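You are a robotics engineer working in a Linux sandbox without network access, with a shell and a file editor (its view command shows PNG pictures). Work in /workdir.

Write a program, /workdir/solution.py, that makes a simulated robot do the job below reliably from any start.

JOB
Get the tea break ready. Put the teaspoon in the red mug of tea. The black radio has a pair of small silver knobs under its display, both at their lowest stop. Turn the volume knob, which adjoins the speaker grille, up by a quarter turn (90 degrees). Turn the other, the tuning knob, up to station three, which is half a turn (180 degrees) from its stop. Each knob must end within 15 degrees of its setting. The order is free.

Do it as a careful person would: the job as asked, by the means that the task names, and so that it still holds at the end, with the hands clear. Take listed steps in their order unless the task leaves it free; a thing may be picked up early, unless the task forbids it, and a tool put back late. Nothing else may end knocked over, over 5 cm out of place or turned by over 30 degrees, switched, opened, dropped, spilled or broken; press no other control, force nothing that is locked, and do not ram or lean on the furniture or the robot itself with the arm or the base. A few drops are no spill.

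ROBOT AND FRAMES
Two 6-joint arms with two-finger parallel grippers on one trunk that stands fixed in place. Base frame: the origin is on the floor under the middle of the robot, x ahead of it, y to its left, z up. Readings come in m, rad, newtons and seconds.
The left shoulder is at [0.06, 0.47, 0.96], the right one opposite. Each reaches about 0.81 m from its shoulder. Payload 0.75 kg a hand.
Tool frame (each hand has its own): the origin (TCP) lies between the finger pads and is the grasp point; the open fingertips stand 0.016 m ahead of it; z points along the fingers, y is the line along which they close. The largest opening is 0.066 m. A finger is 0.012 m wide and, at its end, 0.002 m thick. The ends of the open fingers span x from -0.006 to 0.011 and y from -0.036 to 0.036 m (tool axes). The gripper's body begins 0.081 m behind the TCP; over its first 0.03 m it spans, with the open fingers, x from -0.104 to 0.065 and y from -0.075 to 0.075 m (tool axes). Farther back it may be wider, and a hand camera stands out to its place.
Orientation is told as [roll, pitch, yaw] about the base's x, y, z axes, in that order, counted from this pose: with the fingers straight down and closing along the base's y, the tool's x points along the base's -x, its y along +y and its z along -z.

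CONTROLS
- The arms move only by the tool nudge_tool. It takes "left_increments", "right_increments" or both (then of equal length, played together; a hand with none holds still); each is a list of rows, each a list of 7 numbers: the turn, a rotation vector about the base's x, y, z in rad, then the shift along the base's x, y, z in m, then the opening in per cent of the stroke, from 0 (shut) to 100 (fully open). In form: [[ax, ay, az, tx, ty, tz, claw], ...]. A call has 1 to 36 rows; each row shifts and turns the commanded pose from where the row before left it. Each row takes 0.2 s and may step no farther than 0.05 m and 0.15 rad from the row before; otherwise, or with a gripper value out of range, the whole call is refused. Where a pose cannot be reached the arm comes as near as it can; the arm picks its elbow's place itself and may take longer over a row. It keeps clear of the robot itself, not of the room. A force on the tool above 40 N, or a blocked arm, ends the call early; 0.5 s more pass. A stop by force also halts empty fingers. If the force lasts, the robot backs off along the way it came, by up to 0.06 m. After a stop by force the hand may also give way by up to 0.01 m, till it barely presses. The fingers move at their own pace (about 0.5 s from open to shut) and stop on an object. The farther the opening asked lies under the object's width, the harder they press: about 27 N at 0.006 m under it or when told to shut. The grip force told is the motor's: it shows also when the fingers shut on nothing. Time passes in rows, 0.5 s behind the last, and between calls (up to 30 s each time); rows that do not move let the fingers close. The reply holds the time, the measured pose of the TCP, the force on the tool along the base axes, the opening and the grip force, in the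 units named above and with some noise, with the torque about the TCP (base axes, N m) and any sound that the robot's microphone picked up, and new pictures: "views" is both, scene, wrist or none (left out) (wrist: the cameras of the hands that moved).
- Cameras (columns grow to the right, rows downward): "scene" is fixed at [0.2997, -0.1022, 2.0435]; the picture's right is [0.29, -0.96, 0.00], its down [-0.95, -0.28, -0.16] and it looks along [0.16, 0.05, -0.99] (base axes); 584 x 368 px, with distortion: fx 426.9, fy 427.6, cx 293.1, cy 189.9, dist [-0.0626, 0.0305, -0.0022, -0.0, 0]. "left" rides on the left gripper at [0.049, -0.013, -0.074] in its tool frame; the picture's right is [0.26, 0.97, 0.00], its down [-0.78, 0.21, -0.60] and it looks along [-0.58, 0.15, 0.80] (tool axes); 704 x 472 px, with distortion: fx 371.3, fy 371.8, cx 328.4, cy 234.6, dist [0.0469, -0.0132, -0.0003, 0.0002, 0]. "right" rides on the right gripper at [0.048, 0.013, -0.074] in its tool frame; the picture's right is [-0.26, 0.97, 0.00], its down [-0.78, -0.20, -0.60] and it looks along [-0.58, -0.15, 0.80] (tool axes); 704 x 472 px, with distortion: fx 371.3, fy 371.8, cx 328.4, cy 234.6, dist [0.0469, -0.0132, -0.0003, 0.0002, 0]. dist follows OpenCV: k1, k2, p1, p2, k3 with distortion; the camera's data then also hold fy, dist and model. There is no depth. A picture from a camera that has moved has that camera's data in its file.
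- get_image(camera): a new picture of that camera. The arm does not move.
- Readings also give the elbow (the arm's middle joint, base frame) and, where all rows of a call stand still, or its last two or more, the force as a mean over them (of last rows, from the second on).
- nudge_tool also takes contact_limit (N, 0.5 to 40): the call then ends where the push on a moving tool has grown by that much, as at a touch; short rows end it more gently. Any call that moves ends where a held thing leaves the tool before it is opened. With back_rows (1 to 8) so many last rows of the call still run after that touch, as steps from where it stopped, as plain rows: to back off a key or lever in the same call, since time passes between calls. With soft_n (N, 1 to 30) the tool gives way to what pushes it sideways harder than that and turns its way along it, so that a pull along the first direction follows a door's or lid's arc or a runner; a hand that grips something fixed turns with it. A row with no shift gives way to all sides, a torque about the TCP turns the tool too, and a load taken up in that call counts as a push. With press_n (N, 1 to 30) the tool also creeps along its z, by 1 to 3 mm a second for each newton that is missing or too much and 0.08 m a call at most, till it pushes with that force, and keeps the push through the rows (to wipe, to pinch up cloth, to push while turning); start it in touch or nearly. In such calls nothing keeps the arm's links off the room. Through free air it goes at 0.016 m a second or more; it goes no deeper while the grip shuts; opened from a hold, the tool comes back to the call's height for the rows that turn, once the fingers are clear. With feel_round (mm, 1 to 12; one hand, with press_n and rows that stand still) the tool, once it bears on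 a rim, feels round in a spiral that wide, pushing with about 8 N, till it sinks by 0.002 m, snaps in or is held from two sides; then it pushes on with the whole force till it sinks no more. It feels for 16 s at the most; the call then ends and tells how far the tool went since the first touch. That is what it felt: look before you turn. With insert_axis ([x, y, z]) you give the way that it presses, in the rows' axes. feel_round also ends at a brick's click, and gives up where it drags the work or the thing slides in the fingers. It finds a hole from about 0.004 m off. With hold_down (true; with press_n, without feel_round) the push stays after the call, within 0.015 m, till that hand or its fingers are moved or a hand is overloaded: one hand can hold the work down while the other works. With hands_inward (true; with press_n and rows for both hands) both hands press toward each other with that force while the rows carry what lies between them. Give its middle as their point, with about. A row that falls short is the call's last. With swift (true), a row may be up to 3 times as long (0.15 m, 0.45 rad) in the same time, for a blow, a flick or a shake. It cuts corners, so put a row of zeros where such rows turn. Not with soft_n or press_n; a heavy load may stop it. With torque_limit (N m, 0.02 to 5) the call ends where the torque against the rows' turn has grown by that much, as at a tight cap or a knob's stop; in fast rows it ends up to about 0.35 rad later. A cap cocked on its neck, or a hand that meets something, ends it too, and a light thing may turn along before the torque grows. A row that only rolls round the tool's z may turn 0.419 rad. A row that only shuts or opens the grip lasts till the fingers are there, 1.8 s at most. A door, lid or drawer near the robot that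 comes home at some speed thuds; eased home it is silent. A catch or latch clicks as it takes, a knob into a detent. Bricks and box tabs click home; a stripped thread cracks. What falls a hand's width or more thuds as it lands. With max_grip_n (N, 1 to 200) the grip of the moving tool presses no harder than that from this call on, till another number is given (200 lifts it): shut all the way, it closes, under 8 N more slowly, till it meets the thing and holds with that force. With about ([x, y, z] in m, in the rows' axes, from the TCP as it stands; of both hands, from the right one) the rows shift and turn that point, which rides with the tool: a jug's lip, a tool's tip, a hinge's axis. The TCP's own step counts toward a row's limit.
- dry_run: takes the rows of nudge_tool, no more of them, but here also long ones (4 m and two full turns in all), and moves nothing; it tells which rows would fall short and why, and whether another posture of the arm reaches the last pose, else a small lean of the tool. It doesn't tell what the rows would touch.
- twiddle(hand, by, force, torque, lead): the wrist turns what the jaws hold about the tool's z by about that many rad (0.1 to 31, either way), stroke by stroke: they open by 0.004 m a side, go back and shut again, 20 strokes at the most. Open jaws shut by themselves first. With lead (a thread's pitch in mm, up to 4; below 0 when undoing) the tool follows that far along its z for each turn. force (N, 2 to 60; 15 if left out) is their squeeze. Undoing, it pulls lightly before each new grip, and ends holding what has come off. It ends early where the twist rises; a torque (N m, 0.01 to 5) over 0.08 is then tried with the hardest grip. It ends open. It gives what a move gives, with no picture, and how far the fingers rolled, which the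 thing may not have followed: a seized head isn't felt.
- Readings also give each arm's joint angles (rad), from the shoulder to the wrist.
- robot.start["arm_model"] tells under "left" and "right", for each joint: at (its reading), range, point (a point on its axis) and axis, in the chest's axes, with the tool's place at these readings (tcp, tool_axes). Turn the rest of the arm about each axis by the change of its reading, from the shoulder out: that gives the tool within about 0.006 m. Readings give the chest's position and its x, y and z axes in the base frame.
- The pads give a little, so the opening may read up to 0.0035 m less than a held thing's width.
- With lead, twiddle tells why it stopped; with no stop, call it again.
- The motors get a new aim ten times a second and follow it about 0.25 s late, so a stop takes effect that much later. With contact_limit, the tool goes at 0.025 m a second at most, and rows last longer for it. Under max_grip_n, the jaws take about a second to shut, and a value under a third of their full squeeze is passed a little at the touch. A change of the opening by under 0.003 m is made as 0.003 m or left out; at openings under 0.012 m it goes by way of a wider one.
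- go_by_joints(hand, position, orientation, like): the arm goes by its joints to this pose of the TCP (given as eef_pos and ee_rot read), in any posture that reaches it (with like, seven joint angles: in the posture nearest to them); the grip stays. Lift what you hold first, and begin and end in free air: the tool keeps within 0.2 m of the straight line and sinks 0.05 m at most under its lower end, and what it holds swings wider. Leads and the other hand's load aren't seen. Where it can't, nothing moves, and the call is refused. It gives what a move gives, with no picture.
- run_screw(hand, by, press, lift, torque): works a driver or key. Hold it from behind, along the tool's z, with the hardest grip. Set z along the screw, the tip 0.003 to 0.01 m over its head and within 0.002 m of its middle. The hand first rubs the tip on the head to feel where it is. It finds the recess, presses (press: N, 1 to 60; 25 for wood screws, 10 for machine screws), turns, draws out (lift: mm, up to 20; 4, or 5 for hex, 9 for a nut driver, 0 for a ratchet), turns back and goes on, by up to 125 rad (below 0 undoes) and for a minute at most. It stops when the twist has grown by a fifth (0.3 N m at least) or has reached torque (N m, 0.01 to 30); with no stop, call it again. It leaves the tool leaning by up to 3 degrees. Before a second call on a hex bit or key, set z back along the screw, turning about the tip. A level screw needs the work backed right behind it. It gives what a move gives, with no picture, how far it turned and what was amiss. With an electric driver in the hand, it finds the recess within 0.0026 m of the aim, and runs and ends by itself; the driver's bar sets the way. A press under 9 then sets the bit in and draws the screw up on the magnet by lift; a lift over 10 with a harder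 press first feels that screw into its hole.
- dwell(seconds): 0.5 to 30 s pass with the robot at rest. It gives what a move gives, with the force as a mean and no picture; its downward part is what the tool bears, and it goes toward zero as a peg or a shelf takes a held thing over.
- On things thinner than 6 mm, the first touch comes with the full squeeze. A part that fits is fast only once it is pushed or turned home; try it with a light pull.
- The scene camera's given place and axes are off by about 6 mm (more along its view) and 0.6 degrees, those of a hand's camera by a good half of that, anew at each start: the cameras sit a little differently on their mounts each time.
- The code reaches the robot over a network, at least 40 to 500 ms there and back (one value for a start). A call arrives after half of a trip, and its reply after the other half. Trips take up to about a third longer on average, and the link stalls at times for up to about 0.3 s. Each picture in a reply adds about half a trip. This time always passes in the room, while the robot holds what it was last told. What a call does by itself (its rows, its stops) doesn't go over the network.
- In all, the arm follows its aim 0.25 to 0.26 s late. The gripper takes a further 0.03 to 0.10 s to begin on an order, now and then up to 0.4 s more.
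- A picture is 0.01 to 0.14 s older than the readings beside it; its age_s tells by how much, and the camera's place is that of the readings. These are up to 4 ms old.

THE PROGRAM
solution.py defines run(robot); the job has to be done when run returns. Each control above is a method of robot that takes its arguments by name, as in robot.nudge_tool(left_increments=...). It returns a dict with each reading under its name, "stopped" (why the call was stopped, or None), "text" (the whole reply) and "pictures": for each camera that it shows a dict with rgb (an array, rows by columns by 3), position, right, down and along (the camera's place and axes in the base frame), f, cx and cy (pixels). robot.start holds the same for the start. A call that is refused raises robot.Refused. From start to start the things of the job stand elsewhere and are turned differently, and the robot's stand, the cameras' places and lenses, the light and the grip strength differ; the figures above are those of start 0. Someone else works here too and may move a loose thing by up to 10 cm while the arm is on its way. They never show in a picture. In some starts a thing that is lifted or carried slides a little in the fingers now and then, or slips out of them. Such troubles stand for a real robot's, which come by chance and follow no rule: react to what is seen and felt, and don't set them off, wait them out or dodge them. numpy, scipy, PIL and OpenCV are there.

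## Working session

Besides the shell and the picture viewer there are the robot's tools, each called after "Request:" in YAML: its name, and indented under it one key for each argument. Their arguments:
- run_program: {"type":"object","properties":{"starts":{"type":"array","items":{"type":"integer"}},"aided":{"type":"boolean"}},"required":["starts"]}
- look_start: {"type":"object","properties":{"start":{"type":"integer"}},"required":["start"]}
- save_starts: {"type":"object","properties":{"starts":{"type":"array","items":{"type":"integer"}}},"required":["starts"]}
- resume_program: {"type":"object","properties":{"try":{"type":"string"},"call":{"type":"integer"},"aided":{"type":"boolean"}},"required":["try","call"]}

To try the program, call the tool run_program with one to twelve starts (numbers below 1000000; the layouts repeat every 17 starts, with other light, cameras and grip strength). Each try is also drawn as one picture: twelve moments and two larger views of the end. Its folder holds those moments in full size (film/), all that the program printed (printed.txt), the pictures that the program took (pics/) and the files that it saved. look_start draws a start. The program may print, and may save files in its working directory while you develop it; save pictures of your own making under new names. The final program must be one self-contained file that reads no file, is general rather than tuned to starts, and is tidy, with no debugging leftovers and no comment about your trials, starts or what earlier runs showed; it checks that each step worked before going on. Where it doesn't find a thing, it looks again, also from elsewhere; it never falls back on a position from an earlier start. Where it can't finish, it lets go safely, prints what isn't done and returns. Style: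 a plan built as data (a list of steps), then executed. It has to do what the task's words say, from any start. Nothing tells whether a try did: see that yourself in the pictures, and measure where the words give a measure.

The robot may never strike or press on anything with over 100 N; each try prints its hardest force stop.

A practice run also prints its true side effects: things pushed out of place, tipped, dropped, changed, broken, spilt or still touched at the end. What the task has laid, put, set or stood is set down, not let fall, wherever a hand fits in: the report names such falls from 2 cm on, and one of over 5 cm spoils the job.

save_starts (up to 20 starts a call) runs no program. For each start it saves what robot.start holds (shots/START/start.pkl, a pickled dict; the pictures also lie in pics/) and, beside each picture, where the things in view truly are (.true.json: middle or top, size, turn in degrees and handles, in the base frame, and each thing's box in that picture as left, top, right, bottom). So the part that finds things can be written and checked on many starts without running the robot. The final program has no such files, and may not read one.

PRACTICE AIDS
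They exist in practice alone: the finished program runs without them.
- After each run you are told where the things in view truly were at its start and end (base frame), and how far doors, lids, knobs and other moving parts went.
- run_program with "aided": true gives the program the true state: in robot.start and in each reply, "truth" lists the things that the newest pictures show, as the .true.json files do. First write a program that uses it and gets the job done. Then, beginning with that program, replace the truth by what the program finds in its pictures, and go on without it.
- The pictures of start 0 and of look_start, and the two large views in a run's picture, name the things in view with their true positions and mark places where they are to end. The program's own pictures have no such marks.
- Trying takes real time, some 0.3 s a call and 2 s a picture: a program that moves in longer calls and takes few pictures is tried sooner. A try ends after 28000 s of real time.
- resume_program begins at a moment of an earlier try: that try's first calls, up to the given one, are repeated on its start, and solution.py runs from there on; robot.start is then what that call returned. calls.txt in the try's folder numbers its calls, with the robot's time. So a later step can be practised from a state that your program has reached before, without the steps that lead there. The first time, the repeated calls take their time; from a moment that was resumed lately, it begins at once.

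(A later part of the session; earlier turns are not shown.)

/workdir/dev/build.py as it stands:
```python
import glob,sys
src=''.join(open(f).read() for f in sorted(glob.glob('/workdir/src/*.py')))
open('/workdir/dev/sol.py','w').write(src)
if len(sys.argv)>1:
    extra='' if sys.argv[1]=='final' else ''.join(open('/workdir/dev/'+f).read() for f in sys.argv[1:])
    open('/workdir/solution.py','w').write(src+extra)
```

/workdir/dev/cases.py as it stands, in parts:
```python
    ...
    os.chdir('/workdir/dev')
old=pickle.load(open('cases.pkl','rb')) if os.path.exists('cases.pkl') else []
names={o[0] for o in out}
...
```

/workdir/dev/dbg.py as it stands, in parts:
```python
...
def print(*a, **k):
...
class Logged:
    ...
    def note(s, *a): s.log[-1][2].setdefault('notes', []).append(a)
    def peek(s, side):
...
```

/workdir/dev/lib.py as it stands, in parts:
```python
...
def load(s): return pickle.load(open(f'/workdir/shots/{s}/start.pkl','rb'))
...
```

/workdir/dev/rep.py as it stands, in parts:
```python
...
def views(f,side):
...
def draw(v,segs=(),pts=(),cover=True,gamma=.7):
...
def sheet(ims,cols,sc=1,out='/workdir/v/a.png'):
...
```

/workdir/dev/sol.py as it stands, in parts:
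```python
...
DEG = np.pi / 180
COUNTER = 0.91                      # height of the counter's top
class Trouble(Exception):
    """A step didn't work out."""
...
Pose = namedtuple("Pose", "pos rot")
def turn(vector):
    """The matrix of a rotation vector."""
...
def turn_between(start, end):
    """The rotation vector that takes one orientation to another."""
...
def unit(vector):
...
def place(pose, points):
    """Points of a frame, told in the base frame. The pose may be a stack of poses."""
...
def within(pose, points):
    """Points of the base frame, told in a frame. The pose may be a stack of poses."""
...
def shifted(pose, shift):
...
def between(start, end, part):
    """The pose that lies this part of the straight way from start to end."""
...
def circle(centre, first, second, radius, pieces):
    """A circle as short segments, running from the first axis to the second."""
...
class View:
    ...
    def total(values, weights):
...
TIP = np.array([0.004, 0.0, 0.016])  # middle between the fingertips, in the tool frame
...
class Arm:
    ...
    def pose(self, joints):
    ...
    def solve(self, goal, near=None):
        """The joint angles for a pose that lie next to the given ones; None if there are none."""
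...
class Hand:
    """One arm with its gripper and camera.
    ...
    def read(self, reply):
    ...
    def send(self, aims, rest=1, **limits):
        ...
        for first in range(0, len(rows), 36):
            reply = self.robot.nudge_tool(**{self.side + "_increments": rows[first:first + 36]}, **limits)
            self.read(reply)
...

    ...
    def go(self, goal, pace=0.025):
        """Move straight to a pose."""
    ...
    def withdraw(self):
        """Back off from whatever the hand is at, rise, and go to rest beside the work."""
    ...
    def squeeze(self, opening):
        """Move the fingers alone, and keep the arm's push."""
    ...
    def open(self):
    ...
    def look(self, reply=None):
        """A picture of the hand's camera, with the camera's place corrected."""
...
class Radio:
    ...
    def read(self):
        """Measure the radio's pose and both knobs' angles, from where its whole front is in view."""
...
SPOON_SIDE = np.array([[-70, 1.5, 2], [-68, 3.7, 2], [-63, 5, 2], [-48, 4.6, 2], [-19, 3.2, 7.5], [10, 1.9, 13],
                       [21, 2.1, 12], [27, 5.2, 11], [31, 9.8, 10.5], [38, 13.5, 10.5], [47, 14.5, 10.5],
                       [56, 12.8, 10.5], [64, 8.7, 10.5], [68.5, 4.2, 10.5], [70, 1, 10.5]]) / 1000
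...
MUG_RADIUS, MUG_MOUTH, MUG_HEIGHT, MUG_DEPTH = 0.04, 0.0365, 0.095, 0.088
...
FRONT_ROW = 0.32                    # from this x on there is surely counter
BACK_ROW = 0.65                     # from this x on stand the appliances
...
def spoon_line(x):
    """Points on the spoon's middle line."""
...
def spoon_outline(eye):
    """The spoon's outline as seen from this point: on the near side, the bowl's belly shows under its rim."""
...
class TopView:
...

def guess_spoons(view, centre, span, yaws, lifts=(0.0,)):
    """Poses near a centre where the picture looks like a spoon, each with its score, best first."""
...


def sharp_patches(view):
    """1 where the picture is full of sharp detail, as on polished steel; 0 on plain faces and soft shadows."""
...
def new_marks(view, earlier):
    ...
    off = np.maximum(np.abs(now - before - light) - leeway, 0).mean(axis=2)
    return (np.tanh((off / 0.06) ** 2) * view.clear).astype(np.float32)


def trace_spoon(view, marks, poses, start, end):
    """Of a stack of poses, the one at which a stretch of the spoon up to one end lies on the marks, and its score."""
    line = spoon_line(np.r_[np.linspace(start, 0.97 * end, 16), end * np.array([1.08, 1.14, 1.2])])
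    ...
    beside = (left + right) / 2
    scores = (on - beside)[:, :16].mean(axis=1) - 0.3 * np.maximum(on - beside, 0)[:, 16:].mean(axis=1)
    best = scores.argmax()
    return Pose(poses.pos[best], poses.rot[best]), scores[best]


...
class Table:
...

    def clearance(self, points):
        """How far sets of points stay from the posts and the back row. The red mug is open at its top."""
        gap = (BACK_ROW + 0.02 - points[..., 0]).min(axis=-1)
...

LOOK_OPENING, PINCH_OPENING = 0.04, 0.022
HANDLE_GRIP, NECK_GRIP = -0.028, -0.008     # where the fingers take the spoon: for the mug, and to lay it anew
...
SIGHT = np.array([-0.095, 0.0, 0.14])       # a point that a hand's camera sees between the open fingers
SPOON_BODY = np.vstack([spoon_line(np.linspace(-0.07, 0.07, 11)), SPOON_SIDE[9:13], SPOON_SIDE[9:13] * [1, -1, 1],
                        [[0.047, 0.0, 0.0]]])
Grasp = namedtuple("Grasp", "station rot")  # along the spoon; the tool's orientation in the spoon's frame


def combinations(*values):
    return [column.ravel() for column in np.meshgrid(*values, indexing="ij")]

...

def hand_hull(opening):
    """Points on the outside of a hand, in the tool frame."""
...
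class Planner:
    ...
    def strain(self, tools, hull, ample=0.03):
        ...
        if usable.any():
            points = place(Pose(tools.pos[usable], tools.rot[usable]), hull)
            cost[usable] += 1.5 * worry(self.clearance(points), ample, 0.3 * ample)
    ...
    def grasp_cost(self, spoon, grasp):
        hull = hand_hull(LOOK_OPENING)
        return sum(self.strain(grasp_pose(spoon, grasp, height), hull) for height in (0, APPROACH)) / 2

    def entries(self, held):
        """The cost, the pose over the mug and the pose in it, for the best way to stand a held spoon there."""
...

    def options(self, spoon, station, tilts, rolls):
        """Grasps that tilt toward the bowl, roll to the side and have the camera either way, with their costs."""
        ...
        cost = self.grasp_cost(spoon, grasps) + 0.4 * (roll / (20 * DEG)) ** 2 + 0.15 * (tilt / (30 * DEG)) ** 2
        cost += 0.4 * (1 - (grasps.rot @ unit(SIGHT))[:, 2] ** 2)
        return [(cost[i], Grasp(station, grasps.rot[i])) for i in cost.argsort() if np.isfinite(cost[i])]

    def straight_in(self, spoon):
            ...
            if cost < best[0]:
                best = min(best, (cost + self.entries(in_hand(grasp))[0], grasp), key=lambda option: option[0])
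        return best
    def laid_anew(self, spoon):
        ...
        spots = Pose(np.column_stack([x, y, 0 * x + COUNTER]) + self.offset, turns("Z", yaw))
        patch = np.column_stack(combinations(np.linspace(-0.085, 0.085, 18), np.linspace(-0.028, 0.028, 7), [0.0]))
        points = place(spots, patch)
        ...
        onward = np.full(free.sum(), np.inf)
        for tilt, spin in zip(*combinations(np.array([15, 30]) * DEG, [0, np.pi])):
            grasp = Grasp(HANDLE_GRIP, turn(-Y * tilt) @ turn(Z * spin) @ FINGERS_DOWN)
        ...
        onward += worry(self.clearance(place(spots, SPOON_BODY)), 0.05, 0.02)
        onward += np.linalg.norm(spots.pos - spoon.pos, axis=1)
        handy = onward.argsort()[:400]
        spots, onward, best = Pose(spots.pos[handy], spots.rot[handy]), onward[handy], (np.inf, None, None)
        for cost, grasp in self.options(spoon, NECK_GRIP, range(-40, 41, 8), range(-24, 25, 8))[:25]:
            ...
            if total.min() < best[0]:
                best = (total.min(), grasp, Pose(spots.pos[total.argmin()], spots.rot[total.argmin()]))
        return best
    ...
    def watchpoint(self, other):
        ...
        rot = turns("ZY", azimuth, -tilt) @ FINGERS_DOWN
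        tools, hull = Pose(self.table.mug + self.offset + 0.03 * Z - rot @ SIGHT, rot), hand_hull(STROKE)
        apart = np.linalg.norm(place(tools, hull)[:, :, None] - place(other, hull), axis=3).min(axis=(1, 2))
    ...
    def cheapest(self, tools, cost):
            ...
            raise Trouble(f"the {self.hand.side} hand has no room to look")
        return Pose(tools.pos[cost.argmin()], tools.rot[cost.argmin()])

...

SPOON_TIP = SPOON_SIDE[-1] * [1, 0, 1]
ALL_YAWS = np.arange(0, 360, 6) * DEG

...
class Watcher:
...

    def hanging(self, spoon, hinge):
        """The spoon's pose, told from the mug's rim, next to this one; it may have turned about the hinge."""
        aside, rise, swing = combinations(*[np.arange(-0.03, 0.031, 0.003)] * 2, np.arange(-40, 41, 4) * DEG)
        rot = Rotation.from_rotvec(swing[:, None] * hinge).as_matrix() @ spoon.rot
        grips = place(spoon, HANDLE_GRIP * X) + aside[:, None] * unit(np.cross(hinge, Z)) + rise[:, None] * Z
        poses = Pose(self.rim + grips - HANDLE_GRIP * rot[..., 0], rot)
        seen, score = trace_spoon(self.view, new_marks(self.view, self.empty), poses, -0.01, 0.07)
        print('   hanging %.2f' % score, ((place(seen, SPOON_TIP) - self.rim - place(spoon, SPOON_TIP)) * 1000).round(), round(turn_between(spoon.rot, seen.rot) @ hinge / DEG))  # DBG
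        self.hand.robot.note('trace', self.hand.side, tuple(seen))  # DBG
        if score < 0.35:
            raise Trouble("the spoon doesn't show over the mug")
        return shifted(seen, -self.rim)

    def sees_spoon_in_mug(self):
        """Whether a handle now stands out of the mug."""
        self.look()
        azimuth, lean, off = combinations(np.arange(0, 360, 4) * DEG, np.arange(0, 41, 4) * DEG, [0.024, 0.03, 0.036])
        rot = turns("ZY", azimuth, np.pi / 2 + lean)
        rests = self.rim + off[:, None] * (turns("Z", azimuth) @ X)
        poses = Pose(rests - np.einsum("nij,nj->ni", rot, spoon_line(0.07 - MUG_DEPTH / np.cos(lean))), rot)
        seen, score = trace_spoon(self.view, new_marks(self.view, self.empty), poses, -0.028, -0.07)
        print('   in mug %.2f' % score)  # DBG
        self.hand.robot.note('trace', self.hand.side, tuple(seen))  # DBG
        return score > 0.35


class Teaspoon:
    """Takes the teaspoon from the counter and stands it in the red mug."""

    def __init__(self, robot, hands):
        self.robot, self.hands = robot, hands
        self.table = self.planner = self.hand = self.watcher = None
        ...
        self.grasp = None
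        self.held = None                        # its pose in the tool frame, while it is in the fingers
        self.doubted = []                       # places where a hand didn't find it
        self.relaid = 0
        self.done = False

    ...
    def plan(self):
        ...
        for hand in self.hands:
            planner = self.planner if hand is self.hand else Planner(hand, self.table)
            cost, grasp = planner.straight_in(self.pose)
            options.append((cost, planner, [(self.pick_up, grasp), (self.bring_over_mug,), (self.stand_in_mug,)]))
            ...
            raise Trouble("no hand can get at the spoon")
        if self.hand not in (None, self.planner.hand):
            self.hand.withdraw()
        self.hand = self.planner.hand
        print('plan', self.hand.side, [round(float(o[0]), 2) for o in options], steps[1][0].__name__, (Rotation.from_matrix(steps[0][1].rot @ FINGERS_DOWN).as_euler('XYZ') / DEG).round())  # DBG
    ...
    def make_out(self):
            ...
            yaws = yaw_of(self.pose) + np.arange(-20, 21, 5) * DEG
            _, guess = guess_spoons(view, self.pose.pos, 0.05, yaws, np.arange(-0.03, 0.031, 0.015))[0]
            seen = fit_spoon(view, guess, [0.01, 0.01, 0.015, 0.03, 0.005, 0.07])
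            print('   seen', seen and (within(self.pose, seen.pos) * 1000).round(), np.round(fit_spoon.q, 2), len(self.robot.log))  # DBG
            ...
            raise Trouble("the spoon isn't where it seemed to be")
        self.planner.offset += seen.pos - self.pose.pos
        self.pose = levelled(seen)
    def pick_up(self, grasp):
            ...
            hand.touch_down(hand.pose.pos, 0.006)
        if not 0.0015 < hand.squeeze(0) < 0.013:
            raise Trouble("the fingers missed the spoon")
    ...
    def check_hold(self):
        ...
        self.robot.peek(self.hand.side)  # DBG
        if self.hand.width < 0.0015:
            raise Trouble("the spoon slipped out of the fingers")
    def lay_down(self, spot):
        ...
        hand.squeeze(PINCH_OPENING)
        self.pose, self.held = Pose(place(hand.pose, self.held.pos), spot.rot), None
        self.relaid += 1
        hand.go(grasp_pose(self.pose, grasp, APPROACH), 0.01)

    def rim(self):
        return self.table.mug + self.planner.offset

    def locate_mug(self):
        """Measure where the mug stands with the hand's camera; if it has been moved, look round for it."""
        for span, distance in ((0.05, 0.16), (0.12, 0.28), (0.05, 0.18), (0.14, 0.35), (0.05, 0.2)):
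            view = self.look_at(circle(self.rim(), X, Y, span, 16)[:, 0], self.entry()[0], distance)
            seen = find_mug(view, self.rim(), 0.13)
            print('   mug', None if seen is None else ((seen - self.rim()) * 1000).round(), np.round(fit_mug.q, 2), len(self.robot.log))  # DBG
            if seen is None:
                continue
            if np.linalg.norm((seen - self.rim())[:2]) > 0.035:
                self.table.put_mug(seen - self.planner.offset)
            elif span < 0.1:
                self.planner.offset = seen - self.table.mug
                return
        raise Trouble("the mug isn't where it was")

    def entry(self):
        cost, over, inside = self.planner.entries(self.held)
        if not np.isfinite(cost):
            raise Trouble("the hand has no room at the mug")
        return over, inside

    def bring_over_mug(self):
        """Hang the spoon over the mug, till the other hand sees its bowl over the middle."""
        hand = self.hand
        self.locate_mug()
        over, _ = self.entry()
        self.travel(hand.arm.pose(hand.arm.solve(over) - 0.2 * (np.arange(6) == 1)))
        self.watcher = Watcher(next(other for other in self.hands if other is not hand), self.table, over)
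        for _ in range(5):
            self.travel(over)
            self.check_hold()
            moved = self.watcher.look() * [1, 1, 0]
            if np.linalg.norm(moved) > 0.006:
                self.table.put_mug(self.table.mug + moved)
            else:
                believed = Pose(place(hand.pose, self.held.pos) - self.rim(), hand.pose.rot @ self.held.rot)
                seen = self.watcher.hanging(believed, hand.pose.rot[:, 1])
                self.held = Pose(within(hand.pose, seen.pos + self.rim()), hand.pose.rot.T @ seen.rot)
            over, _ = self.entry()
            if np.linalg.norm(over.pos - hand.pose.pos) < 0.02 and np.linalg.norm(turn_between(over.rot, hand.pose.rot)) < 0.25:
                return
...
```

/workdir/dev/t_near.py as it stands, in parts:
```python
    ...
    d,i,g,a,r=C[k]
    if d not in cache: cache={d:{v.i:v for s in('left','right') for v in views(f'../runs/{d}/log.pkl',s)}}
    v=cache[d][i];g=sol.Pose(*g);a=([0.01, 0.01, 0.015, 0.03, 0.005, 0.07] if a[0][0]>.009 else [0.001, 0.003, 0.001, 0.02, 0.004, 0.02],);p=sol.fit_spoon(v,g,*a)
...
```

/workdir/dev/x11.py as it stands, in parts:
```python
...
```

View /workdir/v/a.png

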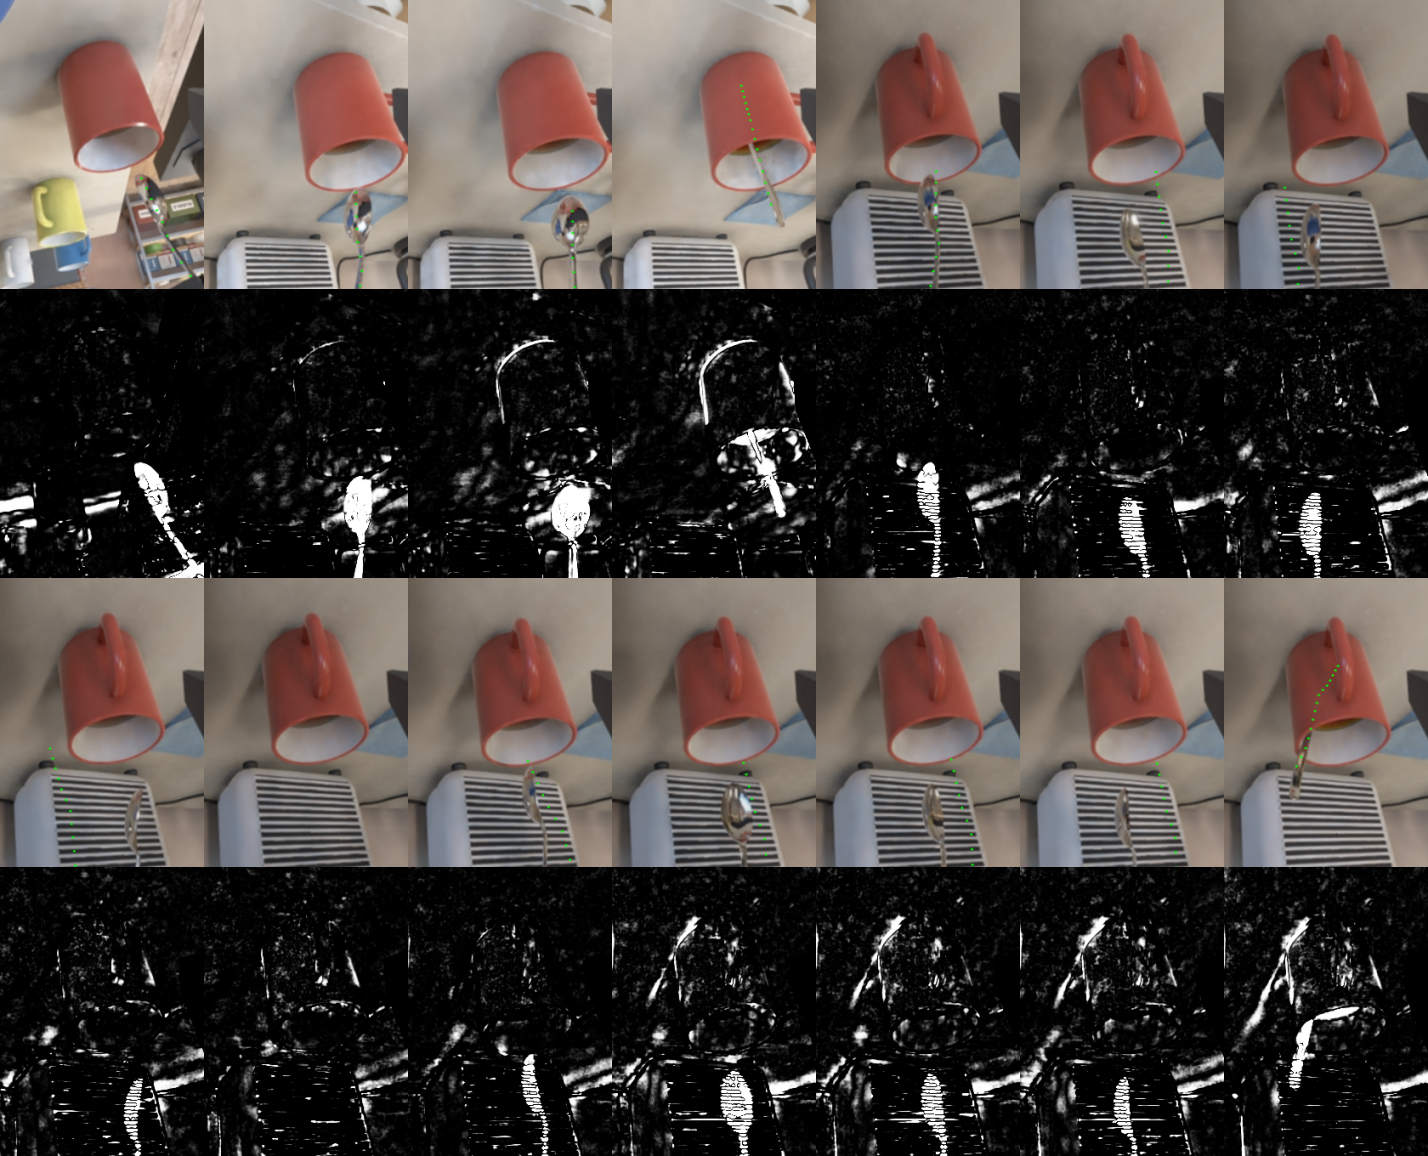

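```bash
cd /workdir && python3 - <<'E'
p='src/60_table_eye.py';s=open(p).read()
s=s.replace("    return (np.tanh((off / 0.06) ** 2) * view.clear).astype(np.float32)","    return cv2.GaussianBlur((np.tanh((off / 0.06) ** 2) * view.clear).astype(np.float32), (0, 0), 1.2)")
s=s.replace('''def trace_spoon(view, marks, poses, start, end):
    """Of a stack of poses, the one at which a stretch of the spoon up to one end lies on the marks, and its score."""''','''def trace_spoon(view, marks, poses, start, end):
    """For a stack of poses: how well a stretch of the spoon, up to one of its ends, lies on marks in the picture."""''')
s=s.replace('''    scores = (on - beside)[:, :16].mean(axis=1) - 0.3 * np.maximum(on - beside, 0)[:, 16:].mean(axis=1)
    best = scores.argmax()
    return Pose(poses.pos[best], poses.rot[best]), scores[best]
''','''    return (on - beside)[:, :16].mean(axis=1) - 0.3 * np.maximum(on - beside, 0)[:, 16:].mean(axis=1)
''')
a=s.index('def guess_spoons');b=s.index('def sharp_patches')
s=s[:a]+'''def guess_spoons(view, centre, span, yaws):
    """Poses near a centre where the picture looks like a spoon, each with its score, best first."""
    top = TopView(view, centre + 0.007 * Z, span + 0.09)
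    things, found = top.small_things(), []
    near = (np.linalg.norm(top.grid - centre, axis=2) < span) & (top.grid[..., 0] < BACK_ROW)
    for yaw in yaws:
        handle, bowl = (np.maximum(cv2.filter2D(things, -1, pattern), 0) for pattern in spoon_patterns(yaw))
        scores = np.sqrt(handle * bowl) * near
        best = np.unravel_index(scores.argmax(), scores.shape)
        found.append((scores[best], Pose(top.grid[best] - 0.007 * Z, turn(Z * yaw))))
    return sorted(found, key=lambda f: -f[0])


'''+s[b:]
open(p,'w').write(s)

p='src/70_spoon_plan.py';s=open(p).read()
a=s.index('    def entries');b=s.index('    def options')
s=s[:a]+'''    def entry(self, held, like=None):
        """The best way to stand a held spoon in the mug; if like is given, with the tool turned much like that."""
        azimuth, lean, short = combinations(np.arange(0, 360, 10) * DEG, np.arange(-10, 36, 5) * DEG, [0.004, 0.014])
        rot = turns("ZY", azimuth, np.pi / 2 - lean) @ held.rot.T
        tip, slant = place(held, SPOON_TIP), turns("Z", azimuth) @ X * np.tan(lean)[:, None]
        over = Pose(self.rim() + HOVER * Z - 0.005 * slant - rot @ tip, rot)
        inside = Pose(self.rim() - (MUG_DEPTH - short)[:, None] * Z + 0.04 * slant - rot @ tip, rot)
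        hull = hand_hull(RELEASE_OPENING)
        cost = self.strain(over, hull) + self.strain(inside, hull, 0.025)
        cost += 0.3 * ((lean - 20 * DEG) / (25 * DEG)) ** 2 + 60 * (short - short.min())
        if like is not None:
            cost += 6 * ((rot - like) ** 2).sum(axis=(1, 2))
        best = cost.argmin()
        return Entry(cost[best], pick(over, best), pick(inside, best))

'''+s[b:]
s=s.replace("self.entries(in_hand(grasp))[0]","self.entry(in_hand(grasp)).cost")
s=s.replace('''    def clearance(self, points):
        return self.table''','''    def rim(self):
        return self.table.mug + self.offset

    def clearance(self, points):
        return self.table''')
s=s.replace("Pose(self.table.mug + self.offset + 0.03 * Z","Pose(self.rim() + 0.03 * Z")
s=s.replace("LOOK_OPENING, PINCH_OPENING = 0.04, 0.022","LOOK_OPENING, PINCH_OPENING, RELEASE_OPENING = 0.04, 0.022, 0.018")
s=s.replace("SIGHT =","HOVER = 0.035                               # how high over the mug the spoon waits\nSIGHT =")
s=s.replace("SPOON_BODY =","SPOON_TIP = SPOON_SIDE[-1] * [1, 0, 1]\nSPOON_BODY =")
s=s.replace('''in the spoon's frame


''','''in the spoon's frame
Entry = namedtuple("Entry", "cost over inside")     # with the tool's poses for the spoon over the mug and in it


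''')
s=s.replace('''def hand_hull''','''def pick(poses, index):
    return Pose(poses.pos[index], poses.rot[index])


def hand_hull''')
s=s.replace("Pose(tools.pos[usable], tools.rot[usable])","pick(tools, usable)").replace("Pose(tools.pos[cost.argmin()], tools.rot[cost.argmin()])","pick(tools, cost.argmin())")
a=s.index('        patch = np.column_stack');b=s.index('        for tilt, spin in zip')
s=s[:a]+'''
        def bare_share(length, width):
            points = place(spots, np.column_stack(combinations(np.linspace(-length, length, 18), np.linspace(-width, width, 7), [0.0])))
            vacated = (np.abs(within(spoon, points)[..., :2]) < [0.08, 0.025]).all(axis=-1)
            return (self.table.is_bare(points - self.offset) | vacated & (points[..., 0] > FRONT_ROW)).mean(axis=1)

        spots = pick(spots, bare_share(0.085, 0.028) > 0.98)
        if not len(spots.pos):
            return np.inf, None, None
        onward = np.full(len(spots.pos), np.inf)
'''+s[b:]
s=s.replace('''            onward = np.minimum(onward, self.grasp_cost(spots, grasp) + self.entry(in_hand(grasp)).cost)
''','''            onward = np.minimum(onward, self.grasp_cost(spots, grasp) + self.entry(in_hand(grasp)).cost)
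''')
s=s.replace("        onward += np.linalg.norm(spots.pos - spoon.pos, axis=1)\n","        onward += np.linalg.norm(spots.pos - spoon.pos, axis=1) + 3 * (1 - bare_share(0.105, 0.045))\n")
s=s.replace("Pose(spots.pos[handy], spots.rot[handy])","pick(spots, handy)").replace("Pose(spots.pos[total.argmin()], spots.rot[total.argmin()])","pick(spots, total.argmin())")
# the slanted sight belongs to the cost of any grasp
s=s.replace("        cost += 0.4 * (1 - (grasps.rot @ unit(SIGHT))[:, 2] ** 2)\n","")
s=s.replace('''        hull = hand_hull(LOOK_OPENING)
        return sum(self.strain(grasp_pose(spoon, grasp, height), hull) for height in (0, APPROACH)) / 2''','''        """The strain at a grasp and over it. It is the better the more steeply the camera sees the spoon."""
        strains = [self.strain(grasp_pose(spoon, grasp, height), hand_hull(LOOK_OPENING)) for height in (0, APPROACH)]
        return sum(strains) / 2 + 0.4 * (1 - (grasp.rot @ unit(SIGHT))[..., 2] ** 2)''')
open(p,'w').write(s)

p='src/80_spoon.py';s=open(p).read()
s=s.replace("SPOON_TIP = SPOON_SIDE[-1] * [1, 0, 1]\n","")
a=s.index('    def hanging');b=s.index('class Teaspoon')
s=s[:a]+'''    def hanging(self, spoon, hinge):
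        """Where the spoon truly hangs, if it is meant to have this pose from the mug's rim.

        Gives how far the place of the grip is shifted, and the spoon's turn about the hinge there.
        """
        aside, rise, swing = combinations(*[np.arange(-0.036, 0.037, 0.003)] * 2, np.arange(-45, 46, 3) * DEG)
        rot = Rotation.from_rotvec(swing[:, None] * hinge).as_matrix() @ spoon.rot
        shifts = aside[:, None] * unit(np.cross(hinge, Z)) + rise[:, None] * Z
        poses = Pose(self.rim + place(spoon, HANDLE_GRIP * X) + shifts - HANDLE_GRIP * rot[..., 0], rot)
        scores = trace_spoon(self.view, new_marks(self.view, self.empty), poses, -0.015, 0.07)
        best = (scores - 0.3 * swing ** 2 - 80 * (aside ** 2 + rise ** 2)).argmax()
        print('   hanging %.2f' % scores[best], round(aside[best] * 1000), round(rise[best] * 1000), round(swing[best] / DEG), 'tip', ((place(pick(poses, best), SPOON_TIP) - self.rim) * 1000).round())  # DBG
        self.hand.robot.note('trace', self.hand.side, tuple(pick(poses, best)))  # DBG
        if scores[best] < 0.35:
            raise Trouble("the spoon doesn't show over the mug")
        return shifts[best], turn(swing[best] * hinge)

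    def sees_spoon_in_mug(self):
        """Whether a handle now stands out of the mug."""
        self.look()
        azimuth, lean, off = combinations(np.arange(0, 360, 4) * DEG, np.arange(0, 41, 4) * DEG, [0.024, 0.03, 0.036])
        rot = turns("ZY", azimuth, np.pi / 2 + lean)
        rests = self.rim + off[:, None] * (turns("Z", azimuth) @ X)
        poses = Pose(rests - np.einsum("nij,nj->ni", rot, spoon_line(0.07 - MUG_DEPTH / np.cos(lean))), rot)
        scores = trace_spoon(self.view, new_marks(self.view, self.empty), poses, -0.028, -0.07)
        print('   in mug %.2f' % scores.max())  # DBG
        self.hand.robot.note('trace', self.hand.side, tuple(pick(poses, scores.argmax())))  # DBG
        return scores.max() > 0.35


'''+s[b:]
s=s.replace('''            planner = self.planner if hand is self.hand else Planner(hand, self.table)
''','''            planner = Planner(hand, self.table)
''').replace('''        if self.hand not in (None, self.planner.hand):
            self.hand.withdraw()
''','')
s=s.replace("yaws, np.arange(-0.03, 0.031, 0.015))[0]","yaws)[0]").replace("[0.01, 0.01, 0.015, 0.03, 0.005, 0.07]","[0.006, 0.006, 0.003, 0.03, 0.005, 0.07]")
s=s.replace("self.planner.offset += seen.pos","self.planner.offset = seen.pos")
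s=s.replace("        if not 0.0015 < hand.squeeze(0) < 0.013:","        if not EMPTY_GRIP < hand.squeeze(0) < 0.013:").replace("self.hand.width < 0.0015","self.hand.width < EMPTY_GRIP")
s=s.replace("ALL_YAWS =","EMPTY_GRIP = 0.0005                 # fingers that are shut farther hold nothing\nALL_YAWS =")
s=s.replace('''        self.pose, self.held = Pose(place(hand.pose, self.held.pos), spot.rot), None
        self.relaid += 1
        hand.go(grasp_pose(self.pose, grasp, APPROACH), 0.01)
''','''        self.held = None
        self.relaid += 1
        hand.go(grasp_pose(spot, grasp, APPROACH), 0.01)
''')
a=s.index('    def rim(self)')
s=s[:a]+'''    def locate_mug(self):
        """Measure where the mug stands with the hand's camera; if it has been moved, look round for it."""
        planner = self.planner
        for span, distance in ((0.05, 0.16), (0.12, 0.28), (0.05, 0.18), (0.14, 0.35), (0.05, 0.2)):
            view = self.look_at(circle(planner.rim(), X, Y, span, 16)[:, 0], self.entry().over, distance)
            seen = find_mug(view, planner.rim(), 0.13)
            print('   mug', None if seen is None else ((seen - planner.rim()) * 1000).round(), np.round(fit_mug.q, 2), len(self.robot.log))  # DBG
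            if seen is None:
                continue
            if np.linalg.norm((seen - planner.rim())[:2]) > 0.035:
                self.table.put_mug(seen - planner.offset)
            elif span < 0.1:
                planner.offset = seen - self.table.mug
                return
        raise Trouble("the mug isn't where it was")

    def entry(self, like=None):
        entry = self.planner.entry(self.held, like)
        if not np.isfinite(entry.cost):
            raise Trouble("the hand has no room at the mug")
        return entry

    def take_bearings(self):
        """Learn from the watching hand where the mug stands and how the spoon hangs in the fingers."""
        tool, planner = self.hand.pose, self.planner
        moved = self.watcher.look() * [1, 1, 0]
        if np.linalg.norm(moved) > 0.006:
            self.table.put_mug(self.table.mug + moved)
        spoon = Pose(place(tool, self.held.pos) - planner.rim(), tool.rot @ self.held.rot)
        shift, swing = self.watcher.hanging(spoon, tool.rot[:, 1])
        rot = swing @ spoon.rot
        slide = max(shift @ -rot[:, 0], 0) * -rot[:, 0] / 2
        grip = place(spoon, HANDLE_GRIP * X) + planner.rim() + slide
        self.held = Pose(within(tool, grip - HANDLE_GRIP * rot[:, 0]), tool.rot.T @ rot)
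        planner.offset = planner.offset - (shift - slide)

    def bring_over_mug(self):
        """Hang the spoon over the mug, till the other hand sees its bowl over the middle."""
        hand = self.hand
        self.locate_mug()
        over = self.entry().over
        self.travel(hand.arm.pose(hand.arm.solve(over) - 0.2 * (np.arange(6) == 1)))
        self.watcher = Watcher(next(other for other in self.hands if other is not hand), self.table, over)
        for _ in range(5):
            hand.go(over, 0.015)
            self.check_hold()
            self.take_bearings()
            over = self.entry(over.rot).over
            if np.linalg.norm(over.pos - hand.pose.pos) < 0.012 and np.linalg.norm(turn_between(over.rot, hand.pose.rot)) < 0.2:
                return
        raise Trouble("the spoon doesn't come to hang over the mug")

    def stand_in_mug(self):
        """Lower the spoon bowl first to the bottom of the mug, and let it lean on the rim."""
        hand = self.hand
        _, over, inside = self.entry(hand.pose.rot)
        try:
            hand.go(between(over, inside, 0.15), 0.01)
            hand.go(inside, 0.01)
        except Trouble:
            hand.go(over, 0.01)
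            raise
        print('   in', ((hand.pose.pos - inside.pos) * 1000).round(), hand.force, round(_, 2))  # DBG
        self.watcher.hand.look(); self.robot.peek(self.hand.side)  # DBG
        hand.squeeze(RELEASE_OPENING)
        self.held = None
        hand.go(shifted(inside, 0.02 * Z - 0.06 * inside.rot[:, 2]), 0.012)
        hand.withdraw()
        self.done = self.watcher.sees_spoon_in_mug()
        if not self.done:
            raise Trouble("the spoon doesn't show in the mug")

    def recover(self):
        """Lay the spoon back if the fingers still hold it; else see whether it has landed in the mug."""
        if self.held is not None and self.hand.width > EMPTY_GRIP:
            if self.watcher:
                self.watcher.hand.withdraw()
            self.lay_down(self.pose)
        elif self.hand:
            self.held = None
            self.hand.squeeze(max(self.hand.width, RELEASE_OPENING))
            self.hand.withdraw()
            self.done = bool(self.watcher) and self.watcher.sees_spoon_in_mug()

    def put_in_mug(self):
        while not self.done:
            self.survey()
            for action, *arguments in self.plan():
                action(*arguments)
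'''
open(p,'w').write(s)
E
cd dev && python3 build.py dbg.py x11.py && python3 cases.py 020 2>&1 | tail -1 && cat > t_far.py <<'E'
from rep import *
from sol import *
import sys
C=pickle.load(open('cases.pkl','rb'));ims=[];cache={}
for k,(d,i,g,a,r) in enumerate(C):
    if a[0][0]<.0055: continue
    if d not in cache: cache={d:{v.i:v for s in('left','right') for v in views(f'../runs/{d}/log.pkl',s)}}
    v=cache[d][i];g=Pose(*g)
    # where the fingers later found the counter
    L=pickle.load(open(f'../runs/{d}/log.pkl','rb'))
    c=v.camera.pos+(g.pos-v.camera.pos)*(COUNTER-v.camera.pos[2])/(g.pos[2]-v.camera.pos[2])
    _,g=guess_spoons(v,c,.05,yaw_of(g)+np.arange(-20,21,5)*DEG)[0]
    p=fit_spoon(v,g,eval(sys.argv[1]));z=None
    for n,kw,rr in L[i+1:i+22]:
        if n=='nudge_tool' and rr['left_grip_width']<.012:
            h=Hand(type('R',(),{'start':L[0][2]}),'left');h.read(rr);z=(place(h.pose,TIP)[2]-.005*abs(h.pose.rot[2,0])-.006*abs(h.pose.rot[2,1])-COUNTER)*1000;break
    print(k,d[-7:],i,'old %.0f'%(1000*(r[0][2]-COUNTER)) if r else None,p and 'new %.0f'%(1000*(p.pos[2]-COUNTER)),z and 'touch %.0f'%z,'%.2f'%fit_spoon.q[0],end=' | ' if len(ims)%2==0 else '\n')
    im=draw(v,[place(p or g,spoon_outline(within(g,v.camera.pos)))],cover=False,gamma=.8);cv2.putText(im,str(k),(240,18),0,.7,(0,0,255),2)
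    ims.append(im[:420,200:480])
sheet(ims,8,.64)
E
python3 t_far.py "[0.006, 0.006, 0.003, 0.03, 0.005, 0.07]"
```

```text
47
0 start15 7 old -2 new -2 touch -0 0.99 | 3 _start0 7 old 8 new 6 None 0.98
6 _start1 7 old 6 new 6 touch 2 0.81 | 9 _start1 40 old 4 new 5 touch 2 0.68
12 _start2 7 old -5 new -3 touch 0 0.85 | 15 _start4 7 old 1 new -1 touch -1 0.95
18 _start4 35 old 1 new 1 touch 2 0.92 | 21 start17 7 old 7 new 7 touch 2 0.94
24 start17 46 old 4 new 4 touch 2 0.95 | 27 start17 94 old 6 new 2 touch 2 0.92
30 start18 7 old 6 new 4 touch 2 0.77 | 33 start18 42 old 3 new 2 touch 1 0.82
36 start18 102 old 2 new 2 touch 3 0.91 | 39 start19 7 old 3 new -5 None 0.90
41 start19 18 old -7 new -6 touch -4 0.80 | 44 start19 54 old -20 None None 0.44
46 start19 65 old 26 new -10 None 0.80 | 48 start22 7 old 8 new 7 touch 1 0.97
51 start22 40 old -1 new 1 touch -0 0.87 | 54 start24 7 old 1 new 1 None 0.81
56 start24 18 old -1 new -1 touch 2 0.76 | 59 start24 55 old 15 new 14 touch 6 0.70
62 start26 7 old -6 new -5 touch 1 0.71 | 65 start26 47 old -2 new -2 touch 2 0.97
```

```bash
cd /workdir/dev && python3 t_far.py "[0.006, 0.006, 0.001, 0.03, 0.005, 0.07]" | tail -5;  cd ..; for s in 24; do echo == $s; grep -v 'travel\|  hold\|watch\|truth' runs/020_start$s/dbg.txt | cut -c1-200 | tr -s ' ' | tr '\n' '|' | sed 's/|plan/\nplan/g; s/|spoon:/\nspoon:/g'; echo; done
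```

```text
41 start19 18 old -7 new -5 touch -4 0.78 | 44 start19 54 old -20 None None 0.34
46 start19 65 old 26 new -2 None 0.76 | 48 start22 7 old 8 new 5 touch 1 0.96
51 start22 40 old -1 new 1 touch -0 0.87 | 54 start24 7 old 1 new 0 None 0.80
56 start24 18 old -1 new -1 touch 2 0.74 | 59 start24 55 old 15 new 9 touch 6 0.66
62 start26 7 old -6 new 2 touch 1 0.76 | 65 start26 47 old -2 new -1 touch 2 0.97
== 24
survey 0.65 [0.286 0.204 0.91 ] -96 [ 0.338 -0.022 1.005] 15
plan left [1.24, 1.44, inf, inf] bring_over_mug [ 20. -25. 180.]| seen [13. 3. 1.] [0.8 0.92] 8| near None [0. 0.57] 10
spoon: the spoon doesn't show under the hand|survey 0.70 [0.336 0.14 0.91 ] -90 [ 0.338 -0.022 1.005] 15
plan left [1.47, 1.42, inf, inf] lay_down [ 16. -8. 180.]| seen [18. -5. -1.] [0.77 1. ] 19| near [-4. -0. -1.] [0.75 0.75] 21| near [-1. -0. 1.] [0.8 0.72] 23| steps 7.7/6 4.4/8 4.3/15 touch [0.4 0.7 4.3]| steps 10.1/-1 6.4/2 6.9/-1 7.0/1 2.9/1 2.6/2 2.0/2 -0.5/5 -0.6/7 -0.6/7 -0.6/10
plan left [0.35, inf, inf] bring_over_mug [ -0. -25. 180.]| seen [-3. 3. 10.] [0.71 1. ] 56| near [ 2. -2. -0.] [0.81 0.65] 58| near [ 4. -1. -2.] [0.91 0.55] 60| steps 6.3/6 4.7/6 2.2/6 -3.2/5 -6.5/8 -6.7/11 touch [-0.3 -0.1 -6.6]| mug [ -5. 4. -11.] [0.96 0.79] 74| hanging 0.72 [-14. 8. -7.] 8| in [ 1. -1. 2.] [0. 0.1 5.7]| in mug 0.70|
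```

View /workdir/v/a.png

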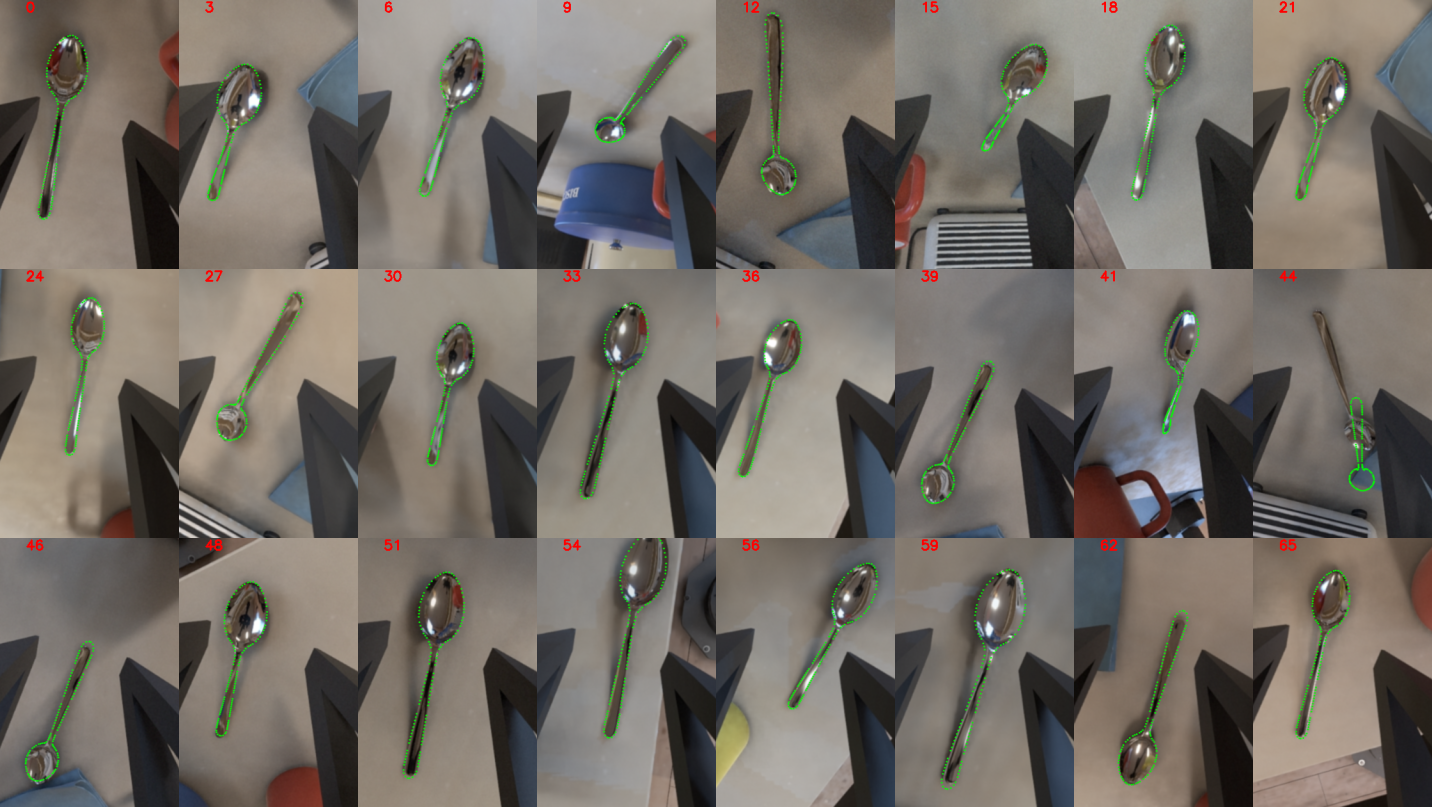

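```bash
cd /workdir && sed -i 's/\[0.006, 0.006, 0.003, 0.03, 0.005, 0.07\]/[0.006, 0.006, 0.001, 0.03, 0.005, 0.07]/' src/80_spoon.py && cd dev && python3 build.py dbg.py x11.py && cat > show.sh <<'E'
#!/bin/bash
# show.sh RUN [extra grep -v pattern]
for d in /workdir/runs/$1*; do echo "== ${d##*/}"; grep -v "travel\|  watch\|track\|  grip\|rolled${2:+\\|$2}" $d/dbg.txt | cut -c1-170 | sed 's/steps .* touch/touch/; s/steps .* hold/hold/; s/^ *steps.*//' | tr -s ' ' | tr '\n' '|' | sed 's/|survey/\nsurvey/g; s/|spoon:/\nspoon:/g'; echo; done
E
chmod +x show.sh
```

```text
(no output)
```

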